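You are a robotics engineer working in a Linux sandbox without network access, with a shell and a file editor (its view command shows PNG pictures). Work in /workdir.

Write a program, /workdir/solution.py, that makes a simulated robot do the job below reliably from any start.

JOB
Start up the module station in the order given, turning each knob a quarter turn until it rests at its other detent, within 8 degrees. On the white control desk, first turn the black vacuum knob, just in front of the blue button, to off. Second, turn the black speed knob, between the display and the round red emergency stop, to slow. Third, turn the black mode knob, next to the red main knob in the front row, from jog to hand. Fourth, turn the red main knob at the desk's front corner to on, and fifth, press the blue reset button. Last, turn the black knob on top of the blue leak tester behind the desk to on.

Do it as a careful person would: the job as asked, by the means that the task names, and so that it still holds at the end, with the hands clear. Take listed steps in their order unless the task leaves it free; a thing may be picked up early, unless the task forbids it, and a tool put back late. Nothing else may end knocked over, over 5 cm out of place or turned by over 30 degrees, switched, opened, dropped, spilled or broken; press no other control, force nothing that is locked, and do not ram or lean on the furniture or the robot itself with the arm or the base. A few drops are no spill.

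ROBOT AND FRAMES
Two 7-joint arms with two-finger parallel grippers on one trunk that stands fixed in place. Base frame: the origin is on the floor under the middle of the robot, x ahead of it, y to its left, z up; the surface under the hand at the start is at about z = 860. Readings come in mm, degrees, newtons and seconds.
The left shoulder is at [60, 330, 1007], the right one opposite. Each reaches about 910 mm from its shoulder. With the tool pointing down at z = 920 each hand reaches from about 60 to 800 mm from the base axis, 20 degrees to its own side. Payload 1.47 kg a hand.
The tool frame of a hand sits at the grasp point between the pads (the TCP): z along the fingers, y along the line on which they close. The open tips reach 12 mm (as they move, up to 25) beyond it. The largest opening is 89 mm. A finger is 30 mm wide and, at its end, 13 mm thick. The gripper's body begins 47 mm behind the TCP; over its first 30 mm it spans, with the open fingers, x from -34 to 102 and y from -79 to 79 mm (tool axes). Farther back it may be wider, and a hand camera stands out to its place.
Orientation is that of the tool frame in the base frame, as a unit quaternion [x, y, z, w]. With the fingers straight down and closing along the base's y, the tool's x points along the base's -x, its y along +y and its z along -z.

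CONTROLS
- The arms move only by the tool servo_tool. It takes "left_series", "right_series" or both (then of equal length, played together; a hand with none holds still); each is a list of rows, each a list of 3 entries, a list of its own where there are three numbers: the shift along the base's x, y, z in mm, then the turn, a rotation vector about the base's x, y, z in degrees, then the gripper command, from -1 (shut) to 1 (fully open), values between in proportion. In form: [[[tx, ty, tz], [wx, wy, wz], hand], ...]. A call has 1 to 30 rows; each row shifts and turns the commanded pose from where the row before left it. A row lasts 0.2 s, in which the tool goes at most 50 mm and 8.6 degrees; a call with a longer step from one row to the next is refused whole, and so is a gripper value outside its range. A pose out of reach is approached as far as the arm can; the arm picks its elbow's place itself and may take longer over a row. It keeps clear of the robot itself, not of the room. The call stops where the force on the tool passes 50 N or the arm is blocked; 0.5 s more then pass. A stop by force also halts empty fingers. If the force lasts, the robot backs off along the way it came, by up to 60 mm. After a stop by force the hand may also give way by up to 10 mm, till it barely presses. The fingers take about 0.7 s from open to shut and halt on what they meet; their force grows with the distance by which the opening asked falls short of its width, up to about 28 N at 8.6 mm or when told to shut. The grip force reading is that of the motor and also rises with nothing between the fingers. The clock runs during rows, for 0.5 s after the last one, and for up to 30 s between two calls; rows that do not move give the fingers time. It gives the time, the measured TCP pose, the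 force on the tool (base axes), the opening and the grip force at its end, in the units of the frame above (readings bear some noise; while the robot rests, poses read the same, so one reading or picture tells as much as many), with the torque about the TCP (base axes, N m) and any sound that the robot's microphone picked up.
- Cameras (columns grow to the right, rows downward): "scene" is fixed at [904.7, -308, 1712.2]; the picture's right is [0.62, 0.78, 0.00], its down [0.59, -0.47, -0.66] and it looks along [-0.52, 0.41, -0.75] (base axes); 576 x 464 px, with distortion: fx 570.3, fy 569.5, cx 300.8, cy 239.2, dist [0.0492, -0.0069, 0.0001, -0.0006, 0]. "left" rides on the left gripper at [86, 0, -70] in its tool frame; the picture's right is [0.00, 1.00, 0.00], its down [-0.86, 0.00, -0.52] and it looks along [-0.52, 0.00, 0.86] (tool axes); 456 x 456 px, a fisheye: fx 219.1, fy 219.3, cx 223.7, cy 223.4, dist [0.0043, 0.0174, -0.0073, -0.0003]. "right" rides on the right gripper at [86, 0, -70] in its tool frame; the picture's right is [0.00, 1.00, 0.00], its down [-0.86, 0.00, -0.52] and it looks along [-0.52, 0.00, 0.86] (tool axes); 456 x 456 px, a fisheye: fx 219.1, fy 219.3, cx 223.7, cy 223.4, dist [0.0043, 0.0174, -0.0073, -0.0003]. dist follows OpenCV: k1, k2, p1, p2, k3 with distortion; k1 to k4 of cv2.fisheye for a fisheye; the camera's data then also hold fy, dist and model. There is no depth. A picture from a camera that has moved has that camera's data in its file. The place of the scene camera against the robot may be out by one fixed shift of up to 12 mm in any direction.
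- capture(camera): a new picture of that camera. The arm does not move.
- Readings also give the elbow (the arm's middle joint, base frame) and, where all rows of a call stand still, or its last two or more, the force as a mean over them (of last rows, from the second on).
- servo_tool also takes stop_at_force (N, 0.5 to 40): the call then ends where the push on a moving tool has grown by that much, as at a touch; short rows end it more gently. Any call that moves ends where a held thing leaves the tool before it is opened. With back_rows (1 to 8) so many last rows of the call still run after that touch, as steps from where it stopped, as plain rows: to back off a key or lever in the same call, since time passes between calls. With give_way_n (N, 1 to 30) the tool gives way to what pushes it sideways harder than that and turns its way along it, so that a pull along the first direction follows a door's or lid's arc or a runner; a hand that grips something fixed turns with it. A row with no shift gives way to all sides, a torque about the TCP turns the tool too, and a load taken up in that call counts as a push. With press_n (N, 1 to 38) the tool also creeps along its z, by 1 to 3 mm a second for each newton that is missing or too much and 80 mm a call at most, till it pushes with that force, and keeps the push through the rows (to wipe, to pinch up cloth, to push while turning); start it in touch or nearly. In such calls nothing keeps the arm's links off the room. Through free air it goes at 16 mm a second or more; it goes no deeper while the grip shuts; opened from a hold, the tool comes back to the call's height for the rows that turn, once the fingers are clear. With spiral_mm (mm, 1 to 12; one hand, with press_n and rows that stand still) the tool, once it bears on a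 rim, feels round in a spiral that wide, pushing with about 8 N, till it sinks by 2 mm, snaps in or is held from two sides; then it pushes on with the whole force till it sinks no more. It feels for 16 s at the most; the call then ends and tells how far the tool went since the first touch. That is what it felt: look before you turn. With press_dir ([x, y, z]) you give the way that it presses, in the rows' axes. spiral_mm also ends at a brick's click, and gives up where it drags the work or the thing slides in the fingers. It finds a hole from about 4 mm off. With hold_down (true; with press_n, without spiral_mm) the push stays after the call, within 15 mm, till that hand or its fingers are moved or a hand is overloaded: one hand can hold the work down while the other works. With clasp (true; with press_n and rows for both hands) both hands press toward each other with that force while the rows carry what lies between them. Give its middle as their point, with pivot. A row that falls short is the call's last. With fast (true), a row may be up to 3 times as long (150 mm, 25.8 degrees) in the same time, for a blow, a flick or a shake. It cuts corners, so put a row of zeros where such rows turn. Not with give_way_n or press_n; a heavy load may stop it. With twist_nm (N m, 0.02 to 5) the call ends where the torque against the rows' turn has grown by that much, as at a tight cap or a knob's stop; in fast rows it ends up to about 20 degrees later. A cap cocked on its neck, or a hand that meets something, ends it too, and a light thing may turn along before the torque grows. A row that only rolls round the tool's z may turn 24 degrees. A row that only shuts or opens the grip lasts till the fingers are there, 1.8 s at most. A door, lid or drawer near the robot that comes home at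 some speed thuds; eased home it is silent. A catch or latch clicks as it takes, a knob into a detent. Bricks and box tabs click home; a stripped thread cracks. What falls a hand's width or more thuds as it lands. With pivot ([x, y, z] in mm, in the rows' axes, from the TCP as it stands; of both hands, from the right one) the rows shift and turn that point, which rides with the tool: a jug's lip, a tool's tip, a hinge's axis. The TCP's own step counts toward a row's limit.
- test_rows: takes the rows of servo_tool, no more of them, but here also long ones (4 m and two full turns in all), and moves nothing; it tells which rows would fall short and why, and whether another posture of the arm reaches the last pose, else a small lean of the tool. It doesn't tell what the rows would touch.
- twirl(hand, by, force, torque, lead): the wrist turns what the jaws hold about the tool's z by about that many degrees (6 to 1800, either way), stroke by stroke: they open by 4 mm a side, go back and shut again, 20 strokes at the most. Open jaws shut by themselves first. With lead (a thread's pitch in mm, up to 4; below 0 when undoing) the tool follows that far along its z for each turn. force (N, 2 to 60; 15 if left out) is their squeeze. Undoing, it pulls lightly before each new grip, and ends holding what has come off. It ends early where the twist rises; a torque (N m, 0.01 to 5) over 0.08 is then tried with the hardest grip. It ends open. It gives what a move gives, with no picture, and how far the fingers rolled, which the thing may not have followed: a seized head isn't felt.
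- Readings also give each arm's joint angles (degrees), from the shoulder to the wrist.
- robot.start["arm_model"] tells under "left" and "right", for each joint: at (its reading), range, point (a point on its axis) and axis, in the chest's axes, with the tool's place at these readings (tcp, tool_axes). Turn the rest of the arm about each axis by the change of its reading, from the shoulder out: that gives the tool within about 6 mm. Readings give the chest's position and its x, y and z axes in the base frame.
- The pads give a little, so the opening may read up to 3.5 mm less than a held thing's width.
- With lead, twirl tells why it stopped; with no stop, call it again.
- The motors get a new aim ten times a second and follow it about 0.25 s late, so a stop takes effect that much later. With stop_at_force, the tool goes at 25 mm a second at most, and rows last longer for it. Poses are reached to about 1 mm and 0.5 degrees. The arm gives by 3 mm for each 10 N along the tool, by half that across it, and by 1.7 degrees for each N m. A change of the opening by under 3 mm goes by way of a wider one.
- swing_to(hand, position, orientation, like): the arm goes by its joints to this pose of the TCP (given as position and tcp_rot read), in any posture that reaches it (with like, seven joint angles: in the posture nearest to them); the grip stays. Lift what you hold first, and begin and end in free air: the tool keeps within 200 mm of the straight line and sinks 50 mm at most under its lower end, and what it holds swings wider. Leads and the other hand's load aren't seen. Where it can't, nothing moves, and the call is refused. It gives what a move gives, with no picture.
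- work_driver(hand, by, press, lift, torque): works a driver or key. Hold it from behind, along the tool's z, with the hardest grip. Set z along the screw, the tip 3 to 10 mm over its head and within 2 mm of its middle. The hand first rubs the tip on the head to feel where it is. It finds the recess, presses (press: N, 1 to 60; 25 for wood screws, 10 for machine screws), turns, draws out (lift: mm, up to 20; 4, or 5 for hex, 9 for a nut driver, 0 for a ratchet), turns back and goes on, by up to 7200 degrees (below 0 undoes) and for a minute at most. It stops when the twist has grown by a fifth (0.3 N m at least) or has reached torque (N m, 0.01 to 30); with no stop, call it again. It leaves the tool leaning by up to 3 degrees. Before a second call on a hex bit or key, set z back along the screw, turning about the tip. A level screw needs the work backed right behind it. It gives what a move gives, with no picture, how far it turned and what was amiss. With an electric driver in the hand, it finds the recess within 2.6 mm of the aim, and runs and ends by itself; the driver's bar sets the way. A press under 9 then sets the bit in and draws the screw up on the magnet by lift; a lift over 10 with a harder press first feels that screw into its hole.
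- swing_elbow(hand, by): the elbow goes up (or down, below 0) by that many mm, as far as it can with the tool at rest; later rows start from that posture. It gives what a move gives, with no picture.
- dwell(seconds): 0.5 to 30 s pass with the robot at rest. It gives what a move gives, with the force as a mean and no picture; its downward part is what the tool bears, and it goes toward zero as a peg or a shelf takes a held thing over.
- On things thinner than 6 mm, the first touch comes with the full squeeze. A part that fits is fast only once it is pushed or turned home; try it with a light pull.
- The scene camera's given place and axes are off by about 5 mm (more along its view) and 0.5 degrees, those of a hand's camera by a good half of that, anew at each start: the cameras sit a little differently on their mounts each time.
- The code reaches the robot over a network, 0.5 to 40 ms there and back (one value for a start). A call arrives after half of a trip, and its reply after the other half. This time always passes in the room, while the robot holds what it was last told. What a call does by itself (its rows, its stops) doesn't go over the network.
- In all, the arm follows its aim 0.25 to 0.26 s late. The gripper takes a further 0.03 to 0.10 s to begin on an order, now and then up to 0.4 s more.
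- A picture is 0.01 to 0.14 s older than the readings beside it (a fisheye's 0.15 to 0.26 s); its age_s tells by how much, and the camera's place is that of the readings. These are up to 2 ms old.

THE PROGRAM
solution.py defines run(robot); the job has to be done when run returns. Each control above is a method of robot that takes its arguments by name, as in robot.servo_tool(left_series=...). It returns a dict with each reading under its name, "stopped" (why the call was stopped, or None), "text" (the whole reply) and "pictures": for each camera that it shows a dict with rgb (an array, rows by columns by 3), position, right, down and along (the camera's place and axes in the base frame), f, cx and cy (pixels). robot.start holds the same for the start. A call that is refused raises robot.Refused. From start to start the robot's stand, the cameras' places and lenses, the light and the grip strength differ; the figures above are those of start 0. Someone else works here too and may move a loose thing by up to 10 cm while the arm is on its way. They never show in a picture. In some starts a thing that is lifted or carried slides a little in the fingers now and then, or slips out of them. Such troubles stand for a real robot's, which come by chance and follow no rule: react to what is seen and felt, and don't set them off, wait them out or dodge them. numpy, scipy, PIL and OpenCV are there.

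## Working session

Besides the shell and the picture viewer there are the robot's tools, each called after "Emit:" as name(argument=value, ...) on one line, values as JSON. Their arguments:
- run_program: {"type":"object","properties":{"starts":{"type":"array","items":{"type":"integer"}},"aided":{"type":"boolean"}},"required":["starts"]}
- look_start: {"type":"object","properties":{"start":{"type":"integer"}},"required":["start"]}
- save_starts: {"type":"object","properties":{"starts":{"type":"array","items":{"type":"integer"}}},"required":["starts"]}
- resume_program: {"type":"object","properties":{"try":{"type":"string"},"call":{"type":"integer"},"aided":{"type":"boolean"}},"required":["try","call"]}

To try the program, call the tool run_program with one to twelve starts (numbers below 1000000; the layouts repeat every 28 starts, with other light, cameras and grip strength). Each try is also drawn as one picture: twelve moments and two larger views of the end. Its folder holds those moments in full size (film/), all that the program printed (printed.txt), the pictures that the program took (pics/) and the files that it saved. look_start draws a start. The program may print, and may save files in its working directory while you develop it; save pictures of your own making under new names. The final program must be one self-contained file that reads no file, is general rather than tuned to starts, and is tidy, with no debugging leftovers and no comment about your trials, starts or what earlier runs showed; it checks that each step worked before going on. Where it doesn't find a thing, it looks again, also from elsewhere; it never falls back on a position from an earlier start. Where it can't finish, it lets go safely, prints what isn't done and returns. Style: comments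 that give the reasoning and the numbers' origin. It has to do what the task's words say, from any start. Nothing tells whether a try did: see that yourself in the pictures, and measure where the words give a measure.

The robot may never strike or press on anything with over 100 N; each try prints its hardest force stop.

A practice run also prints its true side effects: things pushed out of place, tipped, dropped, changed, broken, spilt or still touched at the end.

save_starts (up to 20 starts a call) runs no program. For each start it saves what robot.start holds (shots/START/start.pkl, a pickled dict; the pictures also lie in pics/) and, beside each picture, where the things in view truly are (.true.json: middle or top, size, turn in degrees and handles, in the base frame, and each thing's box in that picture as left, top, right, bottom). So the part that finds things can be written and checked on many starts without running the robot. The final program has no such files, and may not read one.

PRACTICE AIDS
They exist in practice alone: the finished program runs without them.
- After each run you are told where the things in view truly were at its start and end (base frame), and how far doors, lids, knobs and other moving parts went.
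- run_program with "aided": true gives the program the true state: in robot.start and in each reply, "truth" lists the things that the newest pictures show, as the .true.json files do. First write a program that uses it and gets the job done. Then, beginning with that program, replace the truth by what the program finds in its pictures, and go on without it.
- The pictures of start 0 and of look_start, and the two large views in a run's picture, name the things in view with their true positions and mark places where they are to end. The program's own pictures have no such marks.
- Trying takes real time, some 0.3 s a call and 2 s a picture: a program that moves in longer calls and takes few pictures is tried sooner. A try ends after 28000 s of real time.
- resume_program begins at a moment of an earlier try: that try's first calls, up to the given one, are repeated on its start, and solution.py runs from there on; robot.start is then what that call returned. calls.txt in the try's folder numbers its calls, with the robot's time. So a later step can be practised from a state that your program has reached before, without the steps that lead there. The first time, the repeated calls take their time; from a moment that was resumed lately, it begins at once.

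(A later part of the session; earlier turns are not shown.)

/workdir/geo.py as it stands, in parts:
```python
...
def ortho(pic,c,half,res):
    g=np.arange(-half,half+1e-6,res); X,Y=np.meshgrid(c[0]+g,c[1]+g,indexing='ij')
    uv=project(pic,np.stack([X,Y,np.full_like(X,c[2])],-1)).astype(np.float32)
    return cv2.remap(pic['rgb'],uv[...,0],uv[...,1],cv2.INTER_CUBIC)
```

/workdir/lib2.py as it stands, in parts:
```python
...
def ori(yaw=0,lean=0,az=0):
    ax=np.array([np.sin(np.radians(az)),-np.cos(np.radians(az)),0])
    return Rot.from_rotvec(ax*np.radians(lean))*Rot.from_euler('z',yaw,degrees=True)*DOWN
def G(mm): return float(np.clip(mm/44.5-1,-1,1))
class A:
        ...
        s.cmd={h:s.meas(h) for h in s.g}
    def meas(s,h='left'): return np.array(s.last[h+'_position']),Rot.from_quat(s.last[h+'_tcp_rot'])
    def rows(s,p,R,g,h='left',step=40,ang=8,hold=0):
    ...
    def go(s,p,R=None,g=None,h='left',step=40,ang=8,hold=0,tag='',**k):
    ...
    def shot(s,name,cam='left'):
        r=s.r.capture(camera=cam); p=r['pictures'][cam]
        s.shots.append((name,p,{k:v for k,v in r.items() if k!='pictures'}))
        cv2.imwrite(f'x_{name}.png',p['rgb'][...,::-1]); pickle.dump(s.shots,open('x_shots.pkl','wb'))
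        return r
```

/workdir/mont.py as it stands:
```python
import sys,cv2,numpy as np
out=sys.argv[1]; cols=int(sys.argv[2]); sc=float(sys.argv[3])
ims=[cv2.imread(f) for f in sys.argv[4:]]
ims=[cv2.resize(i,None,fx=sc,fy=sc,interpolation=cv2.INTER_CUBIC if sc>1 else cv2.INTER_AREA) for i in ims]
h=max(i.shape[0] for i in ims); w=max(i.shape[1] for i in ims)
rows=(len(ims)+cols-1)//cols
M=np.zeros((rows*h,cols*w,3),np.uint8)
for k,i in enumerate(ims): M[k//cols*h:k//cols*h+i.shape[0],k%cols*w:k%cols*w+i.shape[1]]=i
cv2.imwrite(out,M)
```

```bash
cd /workdir; R=runs/004_start3; head -52 $R/printed.txt | cut -c1-190; python3 mont.py v/a.png 3 1.3 $R/x_{grip,la,lb,lc,ld,le}.png
```

```text
 t 2.0 err [-0.5 -1.   0.9] [0.2 0.  0. ] F [-0.2, 0.1, 0.2] T [-0.05, 0.01, -0.02] op 88.7 0.1 q4 89.6   
vacuum t 3.9 err [ 0.3  0.  -3.1] [0.2 0.2 0. ] F [-0.5, 0.0, 1.4] T [0.02, 0.01, 0.0] op 25.9 0.0 q4 107.2   
settle t 5.2 err [ 0.1  0.  -3.4] [0.1 0.1 0. ] F [-0.1, -0.3, 0.4] T [0.02, 0.04, 0.02] op 25.9 0.0 q4 107.5   
down t 7.5 err [ 0.9  0.2 -3. ] [0.1 0.1 0. ] F [-0.5, 0.0, -1.0] T [0.0, 0.01, -0.01] op 25.9 0.1 q4 112.4   
grip t 9.0 err [ 0.9  0.  -3.3] [0.1 0.1 0. ] F [0.1, -2.8, -0.5] T [0.0, 0.08, 0.0] op 8.9 20.4 q4 112.4   
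y10 t 10.4 err [ 0.9  0.1 -3.3] [0.1 0.1 0.2] F [3.5, -2.0, 0.4] T [-0.03, -0.04, -0.03] op 8.9 20.9 q4 112.4   
y20 t 11.7 err [ 0.9  0.2 -3.3] [0.1 0.1 0. ] F [3.4, -2.4, -2.0] T [-0.03, -0.02, -0.02] op 8.9 20.5 q4 112.5   
y30 t 13.0 err [ 0.8  0.3 -3.3] [0.1 0.1 0. ] F [0.8, 2.0, -5.9] T [0.01, -0.04, 0.04] op 8.9 21.3 q4 112.4   
y40 t 14.3 err [ 0.8  0.4 -3.3] [ 0.1  0.3 -0.2] F [0.9, 3.3, -4.5] T [0.0, -0.03, -0.04] op 8.9 21.1 q4 112.3   
y50 t 15.7 err [ 0.7  0.5 -3.3] [0.1 0.  0.1] F [0.0, 0.0, -6.3] T [-0.01, -0.01, 0.01] op 8.9 20.8 q4 112.5   
y60 t 17.0 err [ 0.6  0.6 -3.3] [0.1 0.1 0.1] F [0.0, 0.2, -5.4] T [-0.06, 0.02, -0.01] op 8.9 21.2 q4 112.5   
y70 t 18.3 err [ 0.5  0.6 -3.3] [ 0.   0.2 -0.1] F [0.0, 0.0, -4.2] T [-0.03, 0.04, 0.0] op 8.9 21.4 q4 112.5   
y80 t 19.6 err [ 0.4  0.6 -3.3] [ 0.   0.2 -0.1] F [-0.8, 3.3, -6.8] T [-0.04, -0.01, 0.01] op 8.9 20.8 q4 112.5   
y90 t 20.9 err [ 0.1  0.6 -3.2] [0.  0.2 0. ] F [0.0, -0.3, -6.4] T [0.01, -0.02, 0.01] op 8.9 21.3 q4 112.6  ['heard: click'] ['heard']
y100 t 23.0 err [ 0.   0.1 -2.8] [-0.1  0.1 -1.2] F [1.6, -1.9, -3.9] T [-0.09, -0.03, -0.82] op 13.8 20.4 q4 112.7   
open t 25.5 err [ 0.1  0.2 -1. ] [-0.2 -0.1  0. ] F [0.2, -0.7, -0.2] T [-0.02, -0.03, -0.01] op 26.2 0.1 q4 112.7   
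up t 26.4 err [0.8 1.4 0.3] [0.1 0.1 0. ] F [0.4, 0.1, 0.3] T [0.0, 0.0, 0.0] op 26.2 0.1 q4 107.0   
speed t 29.3 err [-0.8  1.4 -1.3] [0.2 0.2 0. ] F [-0.7, 0.3, -0.3] T [-0.02, 0.04, 0.03] op 26.2 0.1 q4 63.6   
settle t 30.6 err [-1.2  1.3 -1. ] [0.2 0.1 0.2] F [0.0, -0.2, 0.1] T [0.02, 0.0, 0.02] op 26.2 0.0 q4 63.8   
down t 32.9 err [-0.4  0.2 -0.8] [0.2 0.1 0.2] F [-0.8, -0.1, 0.3] T [0.03, 0.02, 0.04] op 26.2 0.0 q4 70.6   
grip t 34.6 err [-0.4 -0.3 -0.1] [0.2 0.1 0.1] F [-0.2, -0.4, 0.2] T [0.01, 0.08, -0.01] op 9.0 21.1 q4 70.4   
turn t 38.5 err [ 0.  -0.6 -0.1] [-0.2  0.   0. ] F [3.0, -3.5, 0.8] T [-0.23, -0.03, -0.09] op 9.2 20.9 q4 70.7  ['heard: click'] ['heard']
open t 40.4 err [ 0.  -0.6 -0.1] [-0.2 -0.1  0. ] F [0.3, 0.0, -0.2] T [0.01, 0.02, -0.01] op 26.2 0.1 q4 70.7   
up t 41.5 err [-0.4  0.9 -0.2] [-0.2  0.   0. ] F [-0.2, 0.0, 1.2] T [0.0, -0.04, 0.0] op 26.2 0.0 q4 63.9   
mode t 42.8 err [ 3.   1.1 -1.8] [-0.2 -0.2  0. ] F [0.3, 0.1, -1.7] T [0.0, -0.02, 0.01] op 26.2 0.0 q4 97.5   
settle t 44.1 err [ 3.   1.1 -1.8] [-0.2  0.   0. ] F [0.9, -0.3, 1.1] T [-0.01, 0.04, 0.02] op 26.2 0.0 q4 97.4   
down t 46.4 err [ 0.4  2.5 -0.5] [-0.2  0.   0. ] F [0.8, 0.2, -0.4] T [0.0, -0.01, 0.0] op 26.2 0.2 q4 103.2   
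grip t 47.9 err [ 0.1  2.5 -0.4] [-0.2  0.   0. ] F [0.3, 0.2, -0.2] T [-0.12, -0.08, 0.02] op 8.7 20.5 q4 103.3   
turn t 51.8 err [ 2.6 -0.1 -0.4] [-0.3 -0.3  0. ] F [8.9, -4.4, 0.0] T [-0.07, -0.22, 0.01] op 8.7 20.6 q4 102.8  ['heard: click'] ['heard']
open t 53.5 err [ 2.6 -0.1 -0.4] [-0.3 -0.3  0. ] F [-0.3, -0.6, 0.2] T [0.02, 0.01, -0.02] op 26.1 0.1 q4 102.7   
up t 54.5 err [ 1.3 -1.2  0.4] [ 0.1 -0.1  0. ] F [-0.2, -0.7, 0.2] T [0.02, 0.0, 0.01] op 26.1 0.2 q4 96.9   
main t 57.4 err [0.5 1.5 0.8] [ 0.1 -0.1 -0.1] F [0.4, 0.2, 0.1] T [0.0, -0.04, -0.02] op 26.1 0.0 q4 84.7   
settle t 58.7 err [ 0.6  1.5 -0.3] [ 0.1 -0.1 -0.3] F [-0.3, -0.4, 0.1] T [-0.02, 0.02, 0.01] op 26.1 0.1 q4 84.8   
down t 60.9 err [0.7 0.1 0.1] [ 0.2 -0.1 -0.3] F [-0.2, -0.8, 0.3] T [0.0, 0.02, 0.0] op 26.1 0.2 q4 90.1   
grip t 62.6 err [0.  0.  0.2] [ 0.2 -0.   0. ] F [-2.2, 1.5, 1.0] T [0.0, 0.04, -0.12] op 9.1 20.7 q4 90.1   
turn t 66.6 err [ 0.2 -0.1  0.2] [-0.1 -0.2  0. ] F [0.2, -1.3, 1.8] T [0.0, -0.03, 0.1] op 9.0 21.3 q4 90.7  ['heard: click'] ['heard']
open t 67.9 err [-0.1  1.  -1.4] [ 0.  -0.1  0. ] F [-1.0, -0.2, 0.6] T [-0.01, 0.01, 0.02] op 26.0 0.1 q4 90.8   
up t 68.8 err [ 1.3  2.2 -2.3] [ 0.  -0.1  0. ] F [-0.3, 0.4, 0.0] T [0.0, 0.0, 0.02] op 26.0 0.0 q4 85.3   
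reset t 70.2 err [ 0.   1.8 -0.5] [ 0.  -0.1  0. ] F [0.7, 0.7, -0.4] T [-0.06, 0.05, 0.02] op 0.0 16.9 q4 91.3   
touch t 75.7 err [0.5 1.1 5.2] [ 0.  -0.1  0. ] F [-1.3, -0.2, 1.2] T [0.01, 0.0, -0.01] op 0.0 15.0 q4 96.4 stopped in row 25 (left hand): the force on the tool changed by as much as was as
[547.5  51.1 948.2]
press1 t 76.8 err [-0.2  0.5  0. ] [0. 0. 0.] F [1.0, -0.5, 3.3] T [0.02, 0.01, 0.03] op 0.0 14.9 q4 96.8   
press2 t 77.9 err [-0.2  0.4  0.5] [0. 0. 0.] F [-0.3, 0.4, 2.9] T [0.01, 0.03, -0.03] op 0.0 15.1 q4 96.8   
press3 t 79.0 err [-0.2  0.4  1.5] [0. 0. 0.] F [-0.3, 1.2, 5.8] T [0.04, 0.02, -0.01] op 0.0 14.7 q4 96.9   
press4 t 80.1 err [-0.2  0.5  2.5] [ 0.  -0.1  0. ] F [-1.4, 1.4, 7.3] T [0.04, 0.05, 0.01] op 0.0 15.0 q4 96.9   
press5 t 81.2 err [-0.4  0.5  3.3] [ 0.  -0.1  0. ] F [-2.2, 1.9, 8.0] T [0.03, 0.08, -0.01] op 0.0 15.2 q4 96.9   
press6 t 82.4 err [-0.4  0.5  4.3] [ 0.  -0.1  0. ] F [-1.3, 1.9, 9.6] T [0.06, 0.05, -0.01] op 0.0 15.2 q4 96.9   
press7 t 83.5 err [-0.4  0.5  5.3] [-0.1 -0.1 -0. ] F [-3.5, 2.6, 10.8] T [0.02, 0.11, 0.01] op 0.0 14.7 q4 96.9   
press8 t 84.6 err [-0.3  0.4  6.3] [ 0.  -0.1  0. ] F [-3.4, 3.8, 12.3] T [0.11, 0.12, -0.01] op 0.0 15.2 q4 96.9   
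 t 85.5 err [-0.1 -1.3 -1.5] [0. 0. 0.] F [-0.3, -0.5, -0.1] T [0.02, -0.02, 0.01] op 0.0 17.0 q4 91.1   
 t 86.8 err [-0.2 -1.  -3.6] [0. 0. 0.] F [-0.4, -0.8, 0.0] T [-0.03, 0.02, -0.03] op 0.0 17.1 q4 73.7   
near t 89.7 err [-0.3  0.1 -0.5] [-0.2 -0.1  0.1] F [-1.1, 0.0, 0.9] T [0.01, -0.01, 0.01] op 29.9 0.1 q4 84.7   
```

View /workdir/v/a.png

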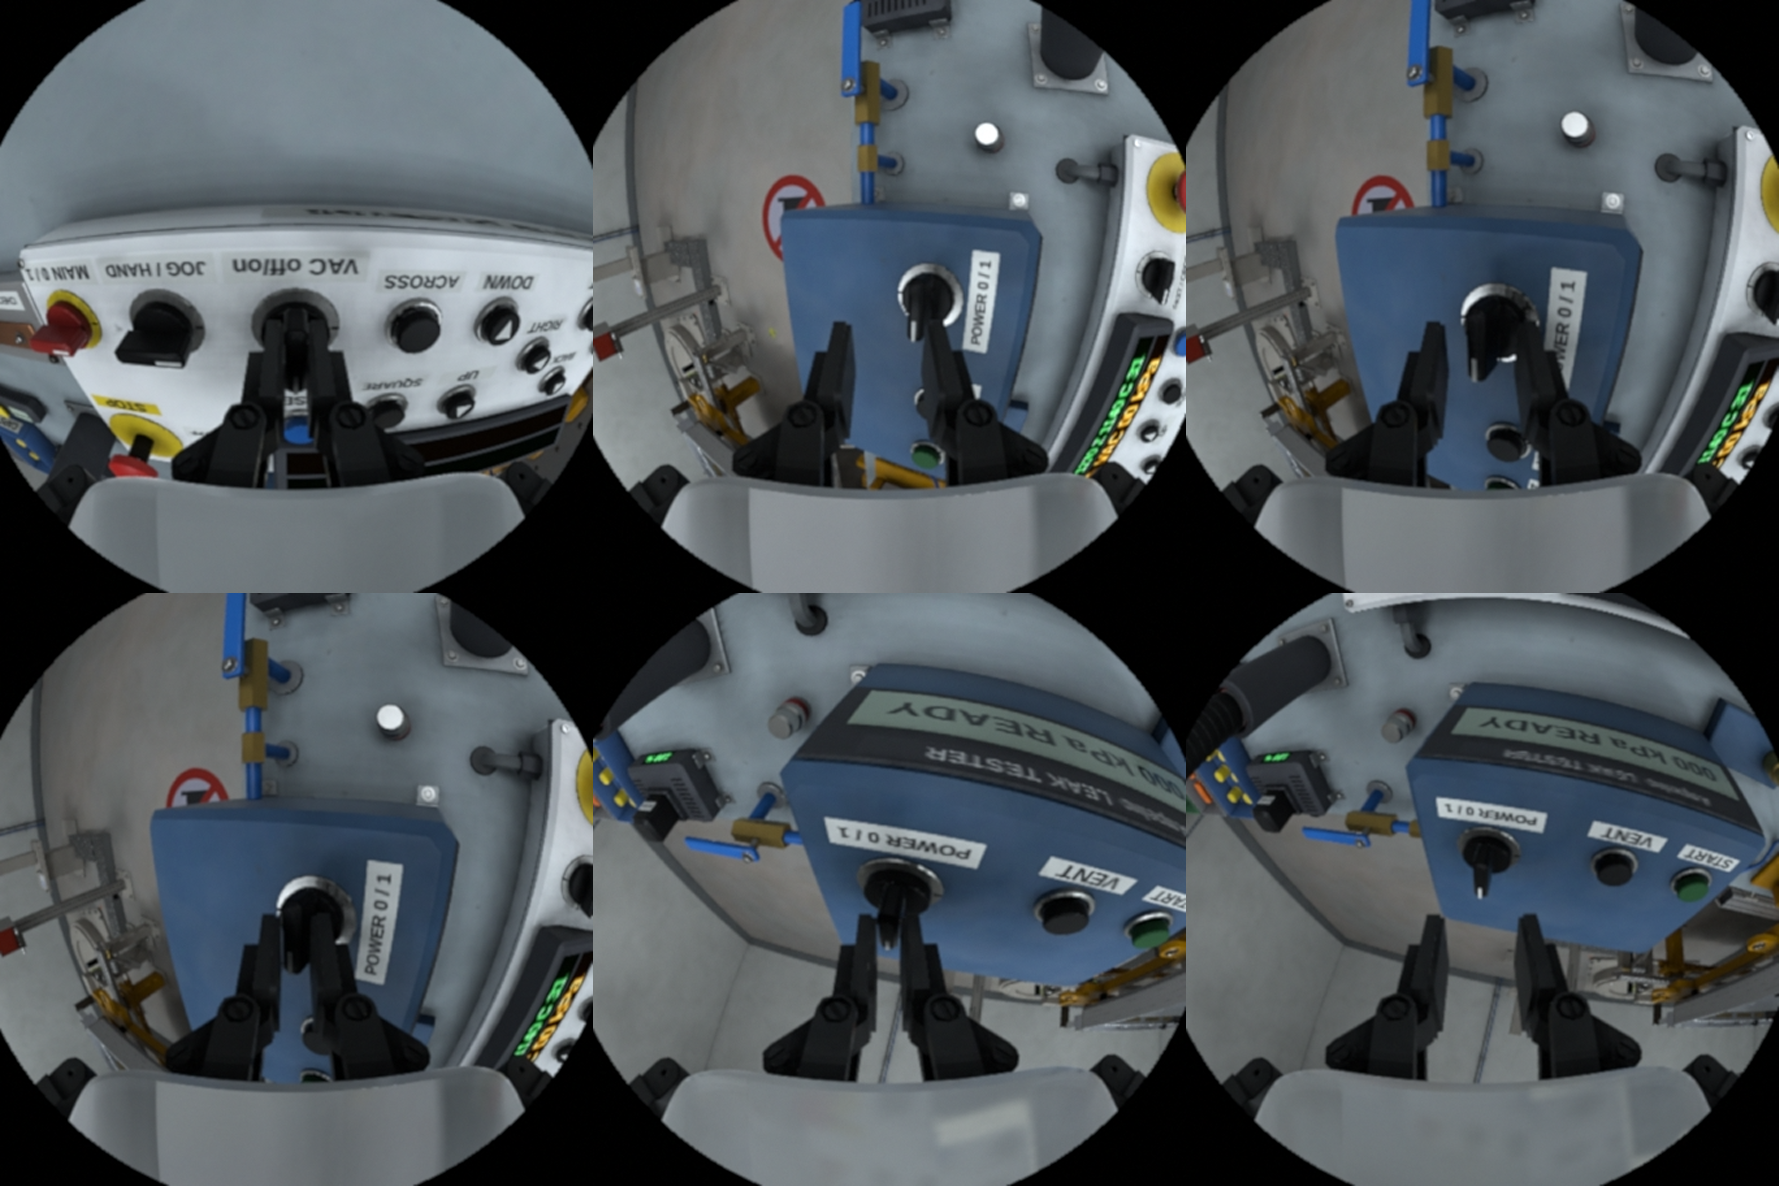

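Emit:
save_starts(starts=[100,101,102,103,104,105,106,107,108,109,110,111,112,113,114,115,116,117,118,119])

```text
shots/100: start.pkl, pics/000_scene.true.json, pics/000_right.true.json, pics/000_left.true.json
shots/101: start.pkl, pics/000_scene.true.json, pics/000_right.true.json, pics/000_left.true.json
shots/102: start.pkl, pics/000_scene.true.json, pics/000_right.true.json, pics/000_left.true.json
shots/103: start.pkl, pics/000_scene.true.json, pics/000_right.true.json, pics/000_left.true.json
shots/104: start.pkl, pics/000_scene.true.json, pics/000_right.true.json, pics/000_left.true.json
shots/105: start.pkl, pics/000_scene.true.json, pics/000_right.true.json, pics/000_left.true.json
shots/106: start.pkl, pics/000_scene.true.json, pics/000_right.true.json, pics/000_left.true.json
shots/107: start.pkl, pics/000_scene.true.json, pics/000_right.true.json, pics/000_left.true.json
shots/108: start.pkl, pics/000_scene.true.json, pics/000_right.true.json, pics/000_left.true.json
shots/109: start.pkl, pics/000_scene.true.json, pics/000_right.true.json, pics/000_left.true.json
shots/110: start.pkl, pics/000_scene.true.json, pics/000_right.true.json, pics/000_left.true.json
shots/111: start.pkl, pics/000_scene.true.json, pics/000_right.true.json, pics/000_left.true.json
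shots/112: start.pkl, pics/000_scene.true.json, pics/000_right.true.json, pics/000_left.true.json
shots/113: start.pkl, pics/000_scene.true.json, pics/000_right.true.json, pics/000_left.true.json
shots/114: start.pkl, pics/000_scene.true.json, pics/000_right.true.json, pics/000_left.true.json
shots/115: start.pkl, pics/000_scene.true.json, pics/000_right.true.json, pics/000_left.true.json
shots/116: start.pkl, pics/000_scene.true.json, pics/000_right.true.json, pics/000_left.true.json
shots/117: start.pkl, pics/000_scene.true.json, pics/000_right.true.json, pics/000_left.true.json
shots/118: start.pkl, pics/000_scene.true.json, pics/000_right.true.json, pics/000_left.true.json
shots/119: start.pkl, pics/000_scene.true.json, pics/000_right.true.json, pics/000_left.true.json
```

```bash
cd /workdir; cat > m2.py <<'E'
from geo import *
import json,glob
tiles=[]
for s in sorted(int(x.split('/')[1]) for x in glob.glob('shots/*')):
    st=pickle.load(open(f'shots/{s}/start.pkl','rb'))
    T={t['name']:t for c in ('scene','left','right') for t in json.load(open(f'shots/{s}/pics/000_{c}.true.json'))['things']}
    c=np.array(T['reset button']['centre'])+[20,-40,5]
    for cam in ('left','right'):
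        tiles.append(ortho(st['pictures'][cam],c,140,2))
print(len(tiles))
while len(tiles)%13: tiles.append(tiles[0]*0)
cv2.imwrite('v/a.png',np.vstack([np.hstack(tiles[i:i+13]) for i in range(0,len(tiles),13)])[...,::-1])
E
python3 m2.py
```

```text
104
```

View /workdir/v/a.png

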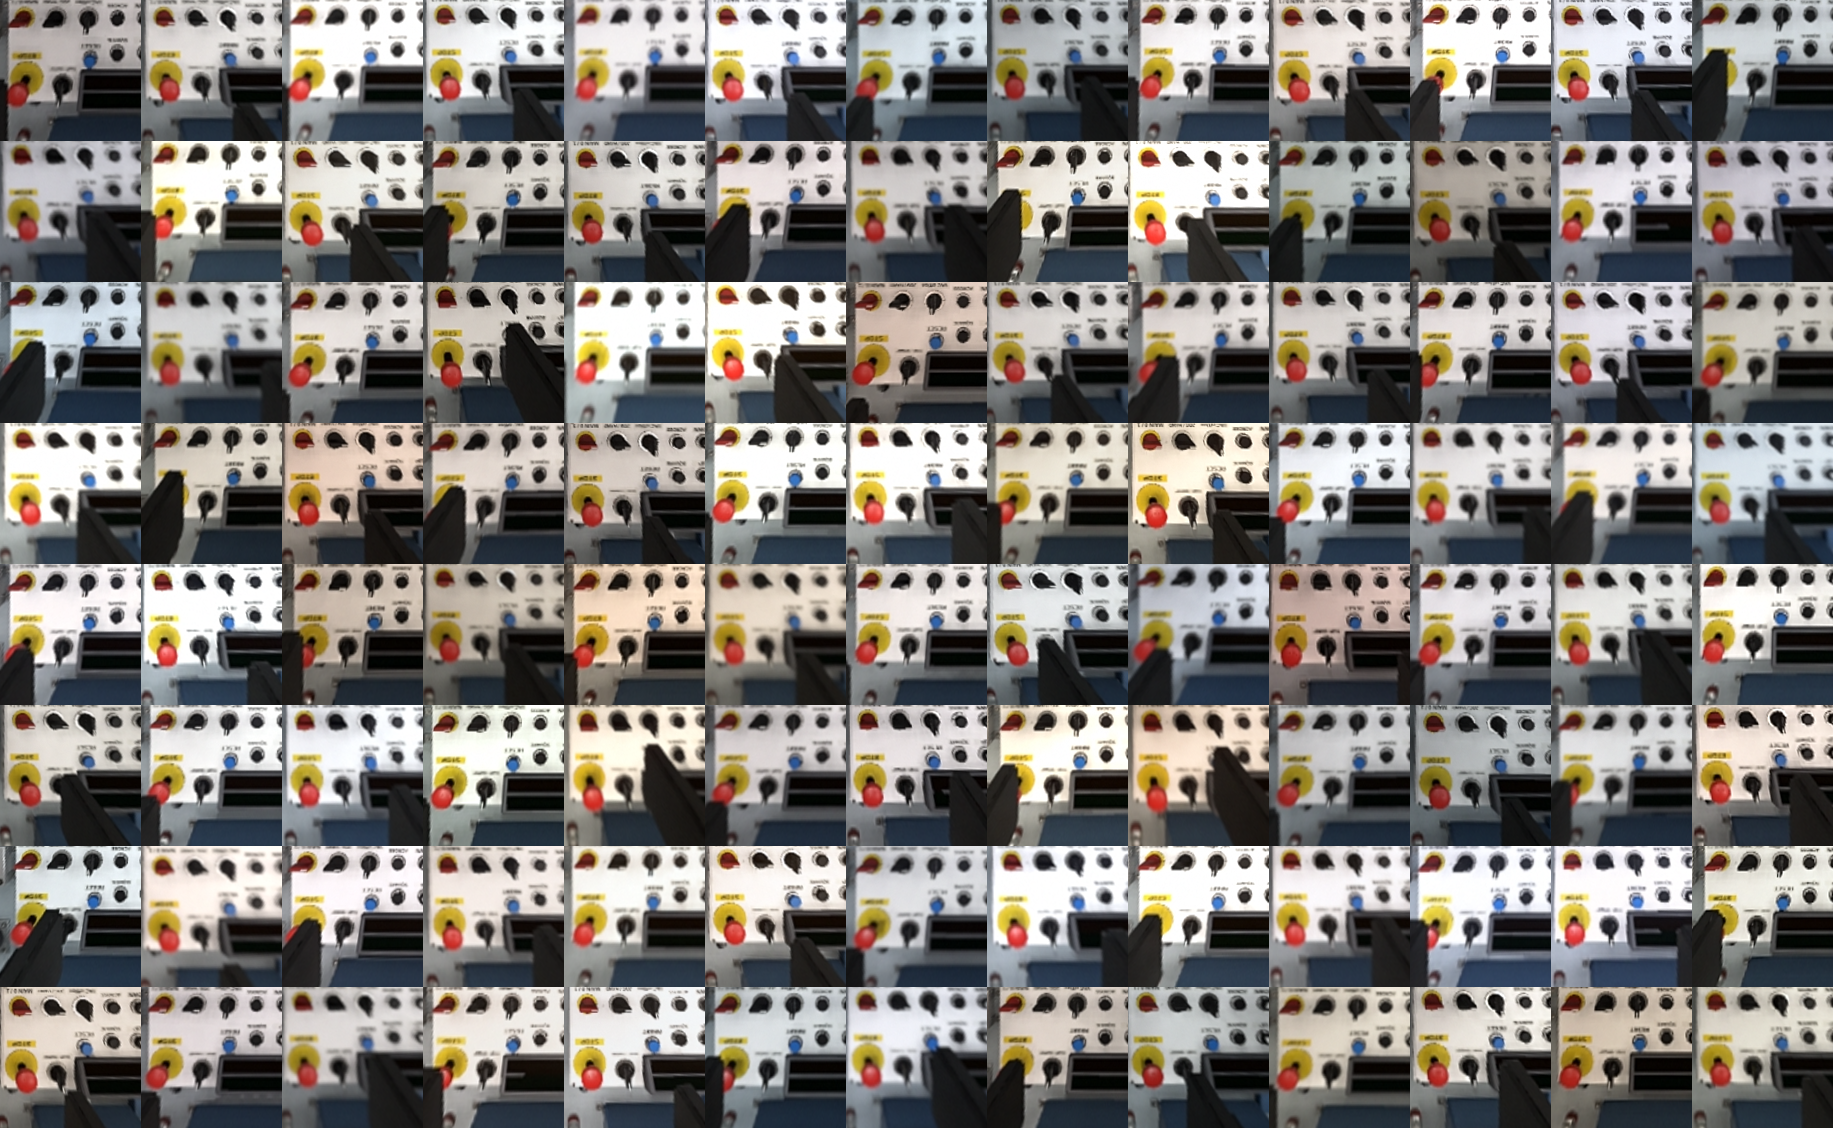

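```bash
cd /workdir; cat > p1.py <<'E'
import itertools

import cv2
import numpy as np
from scipy.optimize import least_squares
from scipy.spatial.transform import Rotation

UP = np.array([0.0, 0.0, 1.0])


class View:
    """One picture and its camera. Hand cameras share a `mount`: the error of the stated place
    (mm) and axes (degrees) in the camera's own axes, which is refined in place as we go."""

    def __init__(self, picture, mount=None):
        self.rgb = np.asarray(picture["rgb"], np.float32)
        self.stated_place = np.asarray(picture["position"], float)
        self.stated_axes = np.array([picture[k] for k in ("right", "down", "along")], float).T
        self.focal = np.array([picture["f"], picture.get("fy", picture["f"])], float)
        self.middle = np.array([picture["cx"], picture["cy"]], float)
        self.dist = np.asarray(picture.get("dist", np.zeros(5)), float)
        self.fisheye = picture.get("model") == "fisheye"
        self.mount = np.zeros(6) if mount is None else mount

    @property
    def place(self):
        return self.stated_place + self.stated_axes @ self.mount[:3]

    @property
    def axes(self):
        return self.stated_axes @ Rotation.from_rotvec(self.mount[3:], degrees=True).as_matrix()

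    def project(self, points):
        """Pixels of points in the base frame (OpenCV's lens models)."""
        x, y, z = np.moveaxis((np.asarray(points, float) - self.place) @ self.axes, -1, 0)
        k = self.dist
        if self.fisheye:
            r = np.hypot(x, y) + 1e-9
            t = np.arctan2(r, z)
            scale = t * np.polyval([k[3], k[2], k[1], k[0], 1.0], t * t) / r
            u, v = x * scale, y * scale
        else:
            x, y = x / z, y / z
            r2 = x * x + y * y
            scale = np.polyval([k[4], k[1], k[0], 1.0], r2)
            u = x * scale + 2 * k[2] * x * y + k[3] * (r2 + 2 * x * x)
            v = y * scale + 2 * k[3] * x * y + k[2] * (r2 + 2 * y * y)
        return np.stack([u, v], -1) * self.focal + self.middle

    def rays(self, pixels):
        """Unit directions in the base frame, one for each pixel."""
        flat = ((np.asarray(pixels, float) - self.middle) / self.focal).reshape(-1, 1, 2)
        undo = cv2.fisheye.undistortPoints if self.fisheye else cv2.undistortPoints
        flat = undo(flat, np.eye(3), self.dist).reshape(-1, 2)
        ways = np.c_[flat, np.ones(len(flat))] @ self.axes.T
        return ways / np.linalg.norm(ways, axis=1, keepdims=True)

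    def sample(self, image, points):
        """The image's values at a two-dimensional array of points."""
        pixels = self.project(points).astype(np.float32)
        return cv2.remap(image, pixels[..., 0], pixels[..., 1], cv2.INTER_CUBIC)


def colours(view):
    """Masks of the picture's colours, by ratios, so that exposure doesn't matter."""
    rgb = cv2.GaussianBlur(view.rgb, (0, 0), 0.7)
    # Bench, floor, robot and desk are all near grey, so their median gives the colour cast.
    lit = rgb[(rgb.min(-1) > 50) & (rgb.max(-1) < 240)]
    cast = np.median(lit / lit.mean(-1, keepdims=True), axis=0) if len(lit) else np.ones(3)
    r, g, b = np.moveaxis(rgb / cast, -1, 0) + 4.0
    bright = np.maximum(np.maximum(r, g), b)
    return {
        "red": (r > 1.7 * g) & (r > 1.7 * b) & (r > 45),
        "yellow": (g > 1.45 * b) & (r > 1.45 * b) & (g > 0.7 * r) & (g > 55),
        "blue": (b > 1.45 * r) & (b > 1.12 * g) & (b > 50),
        "white": np.minimum(np.minimum(r, g), b) > np.maximum(0.75 * bright, np.median(lit) if len(lit) else 255),
    }


def patches(view, mask, around, share):
    """Compact patches of a mask with at least that share of `around` in a ring about them.
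    Gives each one's ray and its angular diameter (radians)."""
    count, labels, stats, middles = cv2.connectedComponentsWithStats(mask.astype(np.uint8))
    rows, columns = np.indices(mask.shape)
    found = []
    for (_, _, width, height, area), middle in zip(stats[1:], middles[1:]):
        if area < 12 or area < 0.35 * width * height or max(width, height) > 2.5 * min(width, height):
            continue
        radius = np.sqrt(area / np.pi)
        away = np.hypot(columns - middle[0], rows - middle[1])
        ring = (away > radius + 1) & (away < 2 * radius + 3)
        if around[ring].mean() >= share:
            found.append((view, view.rays(middle)[0], 2 * radius / view.focal[0]))
    return found


def meet(sights):
    """The point nearest to the rays of these sightings."""
    across = [np.eye(3) - np.outer(ray, ray) for _, ray, _ in sights]
    return np.linalg.solve(sum(across), sum(a @ s[0].place for a, s in zip(across, sights)))


def things(sights, smallest, largest):
    """Points that two or more pictures agree on, with a diameter (mm) in the given range;
    the best supported come first."""
    def fits(sight, point):
        view, ray, angle = sight
        depth = (point - view.place) @ ray
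        miss = np.linalg.norm(point - view.place - depth * ray)
        # The cameras' stated places are off by up to 12 mm at a metre, and less close by.
        return miss < 5 + 0.018 * depth and smallest < angle * depth < largest

    groups = []
    for pair in itertools.combinations(sights, 2):
        if pair[0][0] is pair[1][0] or pair[0][1] @ pair[1][1] > np.cos(np.radians(10)):
            continue
        point = meet(pair)
        if all(fits(s, point) for s in pair):
            groups.append([s for s in sights if fits(s, point)])
    points = []
    for group in sorted(groups, key=len, reverse=True):
        point = meet(group)
        if all(np.linalg.norm(point - p) > 30 for p in points):
            points.append(point)
    return points


def find_desk(views):
    """Rough places of the reset button, main knob and emergency stop, or None."""
    blue, red = [], []
    for view in views:
        masks = colours(view)
        blue += patches(view, masks["blue"], masks["white"], 0.15)
        red += patches(view, masks["red"], masks["yellow"], 0.03)
    reds = things(red, 20, 55)
    for reset in things(blue, 13, 34):
        near = [p for p in reds if np.linalg.norm(p - reset) < 220 and abs(p[2] - reset[2]) < 55]
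        if len(near) >= 2:
            main, stop = sorted(near[:2], key=lambda p: p[0])
            if 80 < np.linalg.norm(stop - main) < 180:
                return reset, main, stop
    return None
E
cat > t1.py <<'E'
from p1 import *
import json,glob,pickle
sh=[]
for s in sorted(int(x.split('/')[1]) for x in glob.glob('shots/*')):
    st=pickle.load(open(f'shots/{s}/start.pkl','rb'))
    T={t['name']:np.array(t['centre']) for c in ('scene','left','right') for t in json.load(open(f'shots/{s}/pics/000_{c}.true.json'))['things']}
    r=find_desk([View(p) for p in st['pictures'].values()])
    g=st['pictures']['left']['rgb'].astype(np.float32).mean(-1)[150:300,100:350]
    a=cv2.GaussianBlur(g,(0,0),.8); b=cv2.GaussianBlur(g,(0,0),2); c=cv2.GaussianBlur(g,(0,0),5)
    sh.append((round(float((a-b).std()/(b-c).std()),2),s,int(np.percentile(g,90))))
    e=None if r is None else np.array([r[0]-T['reset button'],r[1]-T['main switch'],r[2]-T['emergency stop button']])
    if e is None or np.abs(e).max()>14: print(s,None if e is None else e.round().tolist())
print(sorted(sh))
E
time python3 t1.py
```

```text
11 NoneTraceback (most recent call last):
  File "/workdir/t1.py", line 11, in <module>
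    e=None if r is None else np.array([r[0]-T['reset button'],r[1]-T['main switch'],r[2]-T['emergency stop button']])
                                                                                         ~^^^^^^^^^^^^^^^^^^^^^^^^^
KeyError: 'emergency stop button'

real	0m11.473s
user	0m10.101s
sys	0m1.229s
```

```bash
cd /workdir; sed -i "s/T\['emergency stop button'\]/(T['reset button']+[41,-129,21])/" t1.py; time python3 t1.py
```

```text
11 None
100 [[8.0, 4.0, -15.0], [6.0, -1.0, -20.0], [9.0, -0.0, -11.0]]
[(0.51, 2, 237), (0.51, 25, 239), (0.51, 56, 213), (0.51, 106, 216), (0.52, 110, 213), (0.53, 19, 193), (0.54, 3, 223), (0.54, 15, 255), (0.54, 17, 219), (0.55, 1, 255), (0.56, 103, 211), (0.56, 105, 199), (0.56, 109, 243), (0.57, 23, 221), (0.57, 118, 205), (0.58, 12, 223), (0.58, 57, 220), (0.58, 116, 207), (0.59, 6, 205), (0.59, 11, 186), (0.59, 24, 243), (0.59, 112, 253), (0.6, 4, 243), (0.6, 7, 253), (0.6, 9, 222), (0.6, 20, 204), (0.6, 21, 212), (0.61, 13, 222), (0.61, 18, 219), (0.61, 26, 245), (0.61, 29, 231), (0.61, 114, 215), (0.61, 115, 231), (0.62, 14, 213), (0.62, 101, 247), (0.62, 104, 253), (0.62, 117, 194), (0.63, 8, 201), (0.63, 22, 254), (0.63, 28, 216), (0.63, 108, 248), (0.63, 111, 255), (0.64, 27, 185), (0.64, 102, 245), (0.65, 0, 178), (0.65, 5, 255), (0.65, 100, 239), (0.65, 107, 233), (0.65, 119, 189), (0.66, 16, 197), (0.66, 113, 230), (0.68, 10, 234)]
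real	0m28.048s
user	0m25.565s
sys	0m2.882s
```

```bash
cd /workdir; cat > e3.py <<'E'
def run(robot):
    a=A(robot)
    T={t['name']:t for t in robot.start['truth']}
    v=np.array(T['vacuum switch']['pivot']); dy=np.array([0,v[1]-46,0])
    K={'vacuum':v,'speed':dy+[600,-6,915],'mode':dy+[465,-19,915],'main':dy+[465,-84,915]}
    rs=dy+[547,50,927]; lk=dy+[780,10,1010]
    def settle(p,tag):
        for i in range(3):
            e=a.meas()[0]-p; print('   settle',tag,i,e.round(1))
            if np.abs(e).max()<0.7: break
            a.go(a.cmd['left'][0]-e,hold=1,tag='fix')
    def look(cam,R,name):
        a.go(np.array(cam)-R.apply([86,0,-70]),R,hold=1,tag=name); a.shot(name)
    a.go([300,-340,1270],h='right')
    C=dy+[533,-25,930]
    look(C+[-40,0,170],ori(0),'V1')
    look(C+[0,-30,170],ori(90),'V2')
    look(C+[-60,-30,170],ori(90,25,0),'V3')
    for n,y0,y1 in (('vacuum',0,90),('speed',0,90),('mode',90,0),('main',90,0)):
        c=K[n]
        a.go(c+[0,0,90],ori(y0),G(30),hold=1,tag=n); a.shot(n+'_a')
        a.go(c+[0,0,42],stop_at_force=8,tag='down'); settle(c+[0,0,42],n)
        p=a.cmd['left'][0]
        a.go(p,g=-1,hold=3,tag='grip')
        a.go(p,ori(y1+np.sign(y1-y0)*2),ang=6,hold=1,tag='turn',twist_nm=0.5)
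        a.go(p,g=G(30),hold=2,tag='open')
        a.go(c+[0,0,90],hold=1,tag='up'); a.shot(n+'_b')
    a.go(rs+[0,0,65],ori(90),-1,hold=1,tag='reset'); a.shot('reset_a')
    a.go(rs+[0,0,32]); settle(rs+[0,0,32],'reset')
    a.go(a.cmd['left'][0]-[0,0,22],stop_at_force=8,step=2,tag='touch'); print(a.meas()[0]); a.shot('reset_b')
    a.go(rs+[0,0,65],hold=1); a.shot('reset_c')
    a.go(rs+[0,0,150],g=1)
    look(rs+[0,-40,290],ori(0,15,0),'T1')
    look(rs+[60,-60,300],ori(90,30,0),'T2')
    az=np.degrees(np.arctan2(lk[1]-330,lk[0]-60))
    def pose(psi,lean,h,back=0):
        z=ori(0,lean,az).apply([0,0,1]); b=np.array([np.cos(np.radians(psi)),np.sin(np.radians(psi)),0])
        y=np.cross(b,z); y/=np.linalg.norm(y); x=np.cross(y,z)
        return lk+[0,0,h]-(25+back)*z,Rot.from_matrix(np.c_[x,y,z])
    a.go(*pose(150,30,21,70),hold=1,tag='T3'); a.shot('T3')
    a.go(*pose(90,30,21,60),hold=1,tag='T4'); a.shot('T4')
    a.go(*pose(90,30,21,30),G(34),hold=1,tag='T5'); a.shot('T5')
    a.go(*pose(90,30,21),stop_at_force=8,tag='down'); settle(pose(90,30,21)[0],'leak')
    p=a.cmd['left'][0]
    a.go(p,g=G(7),hold=3,tag='grip')
    for psi in (75,60,45,30,15,0,-3): a.go(p,pose(psi,30,21)[1],ang=5,tag=f'psi{psi}',twist_nm=0.5)
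    a.go(p,g=G(30),hold=2)
    a.go(*pose(0,30,21,45),hold=1); a.shot('T6')
    a.go(*pose(90,30,21,45),1,hold=1); a.shot('T7')
    a.go(*pose(90,30,21,150))
E
cat lib2.py e3.py > solution.py
```

```text
(no output)
```

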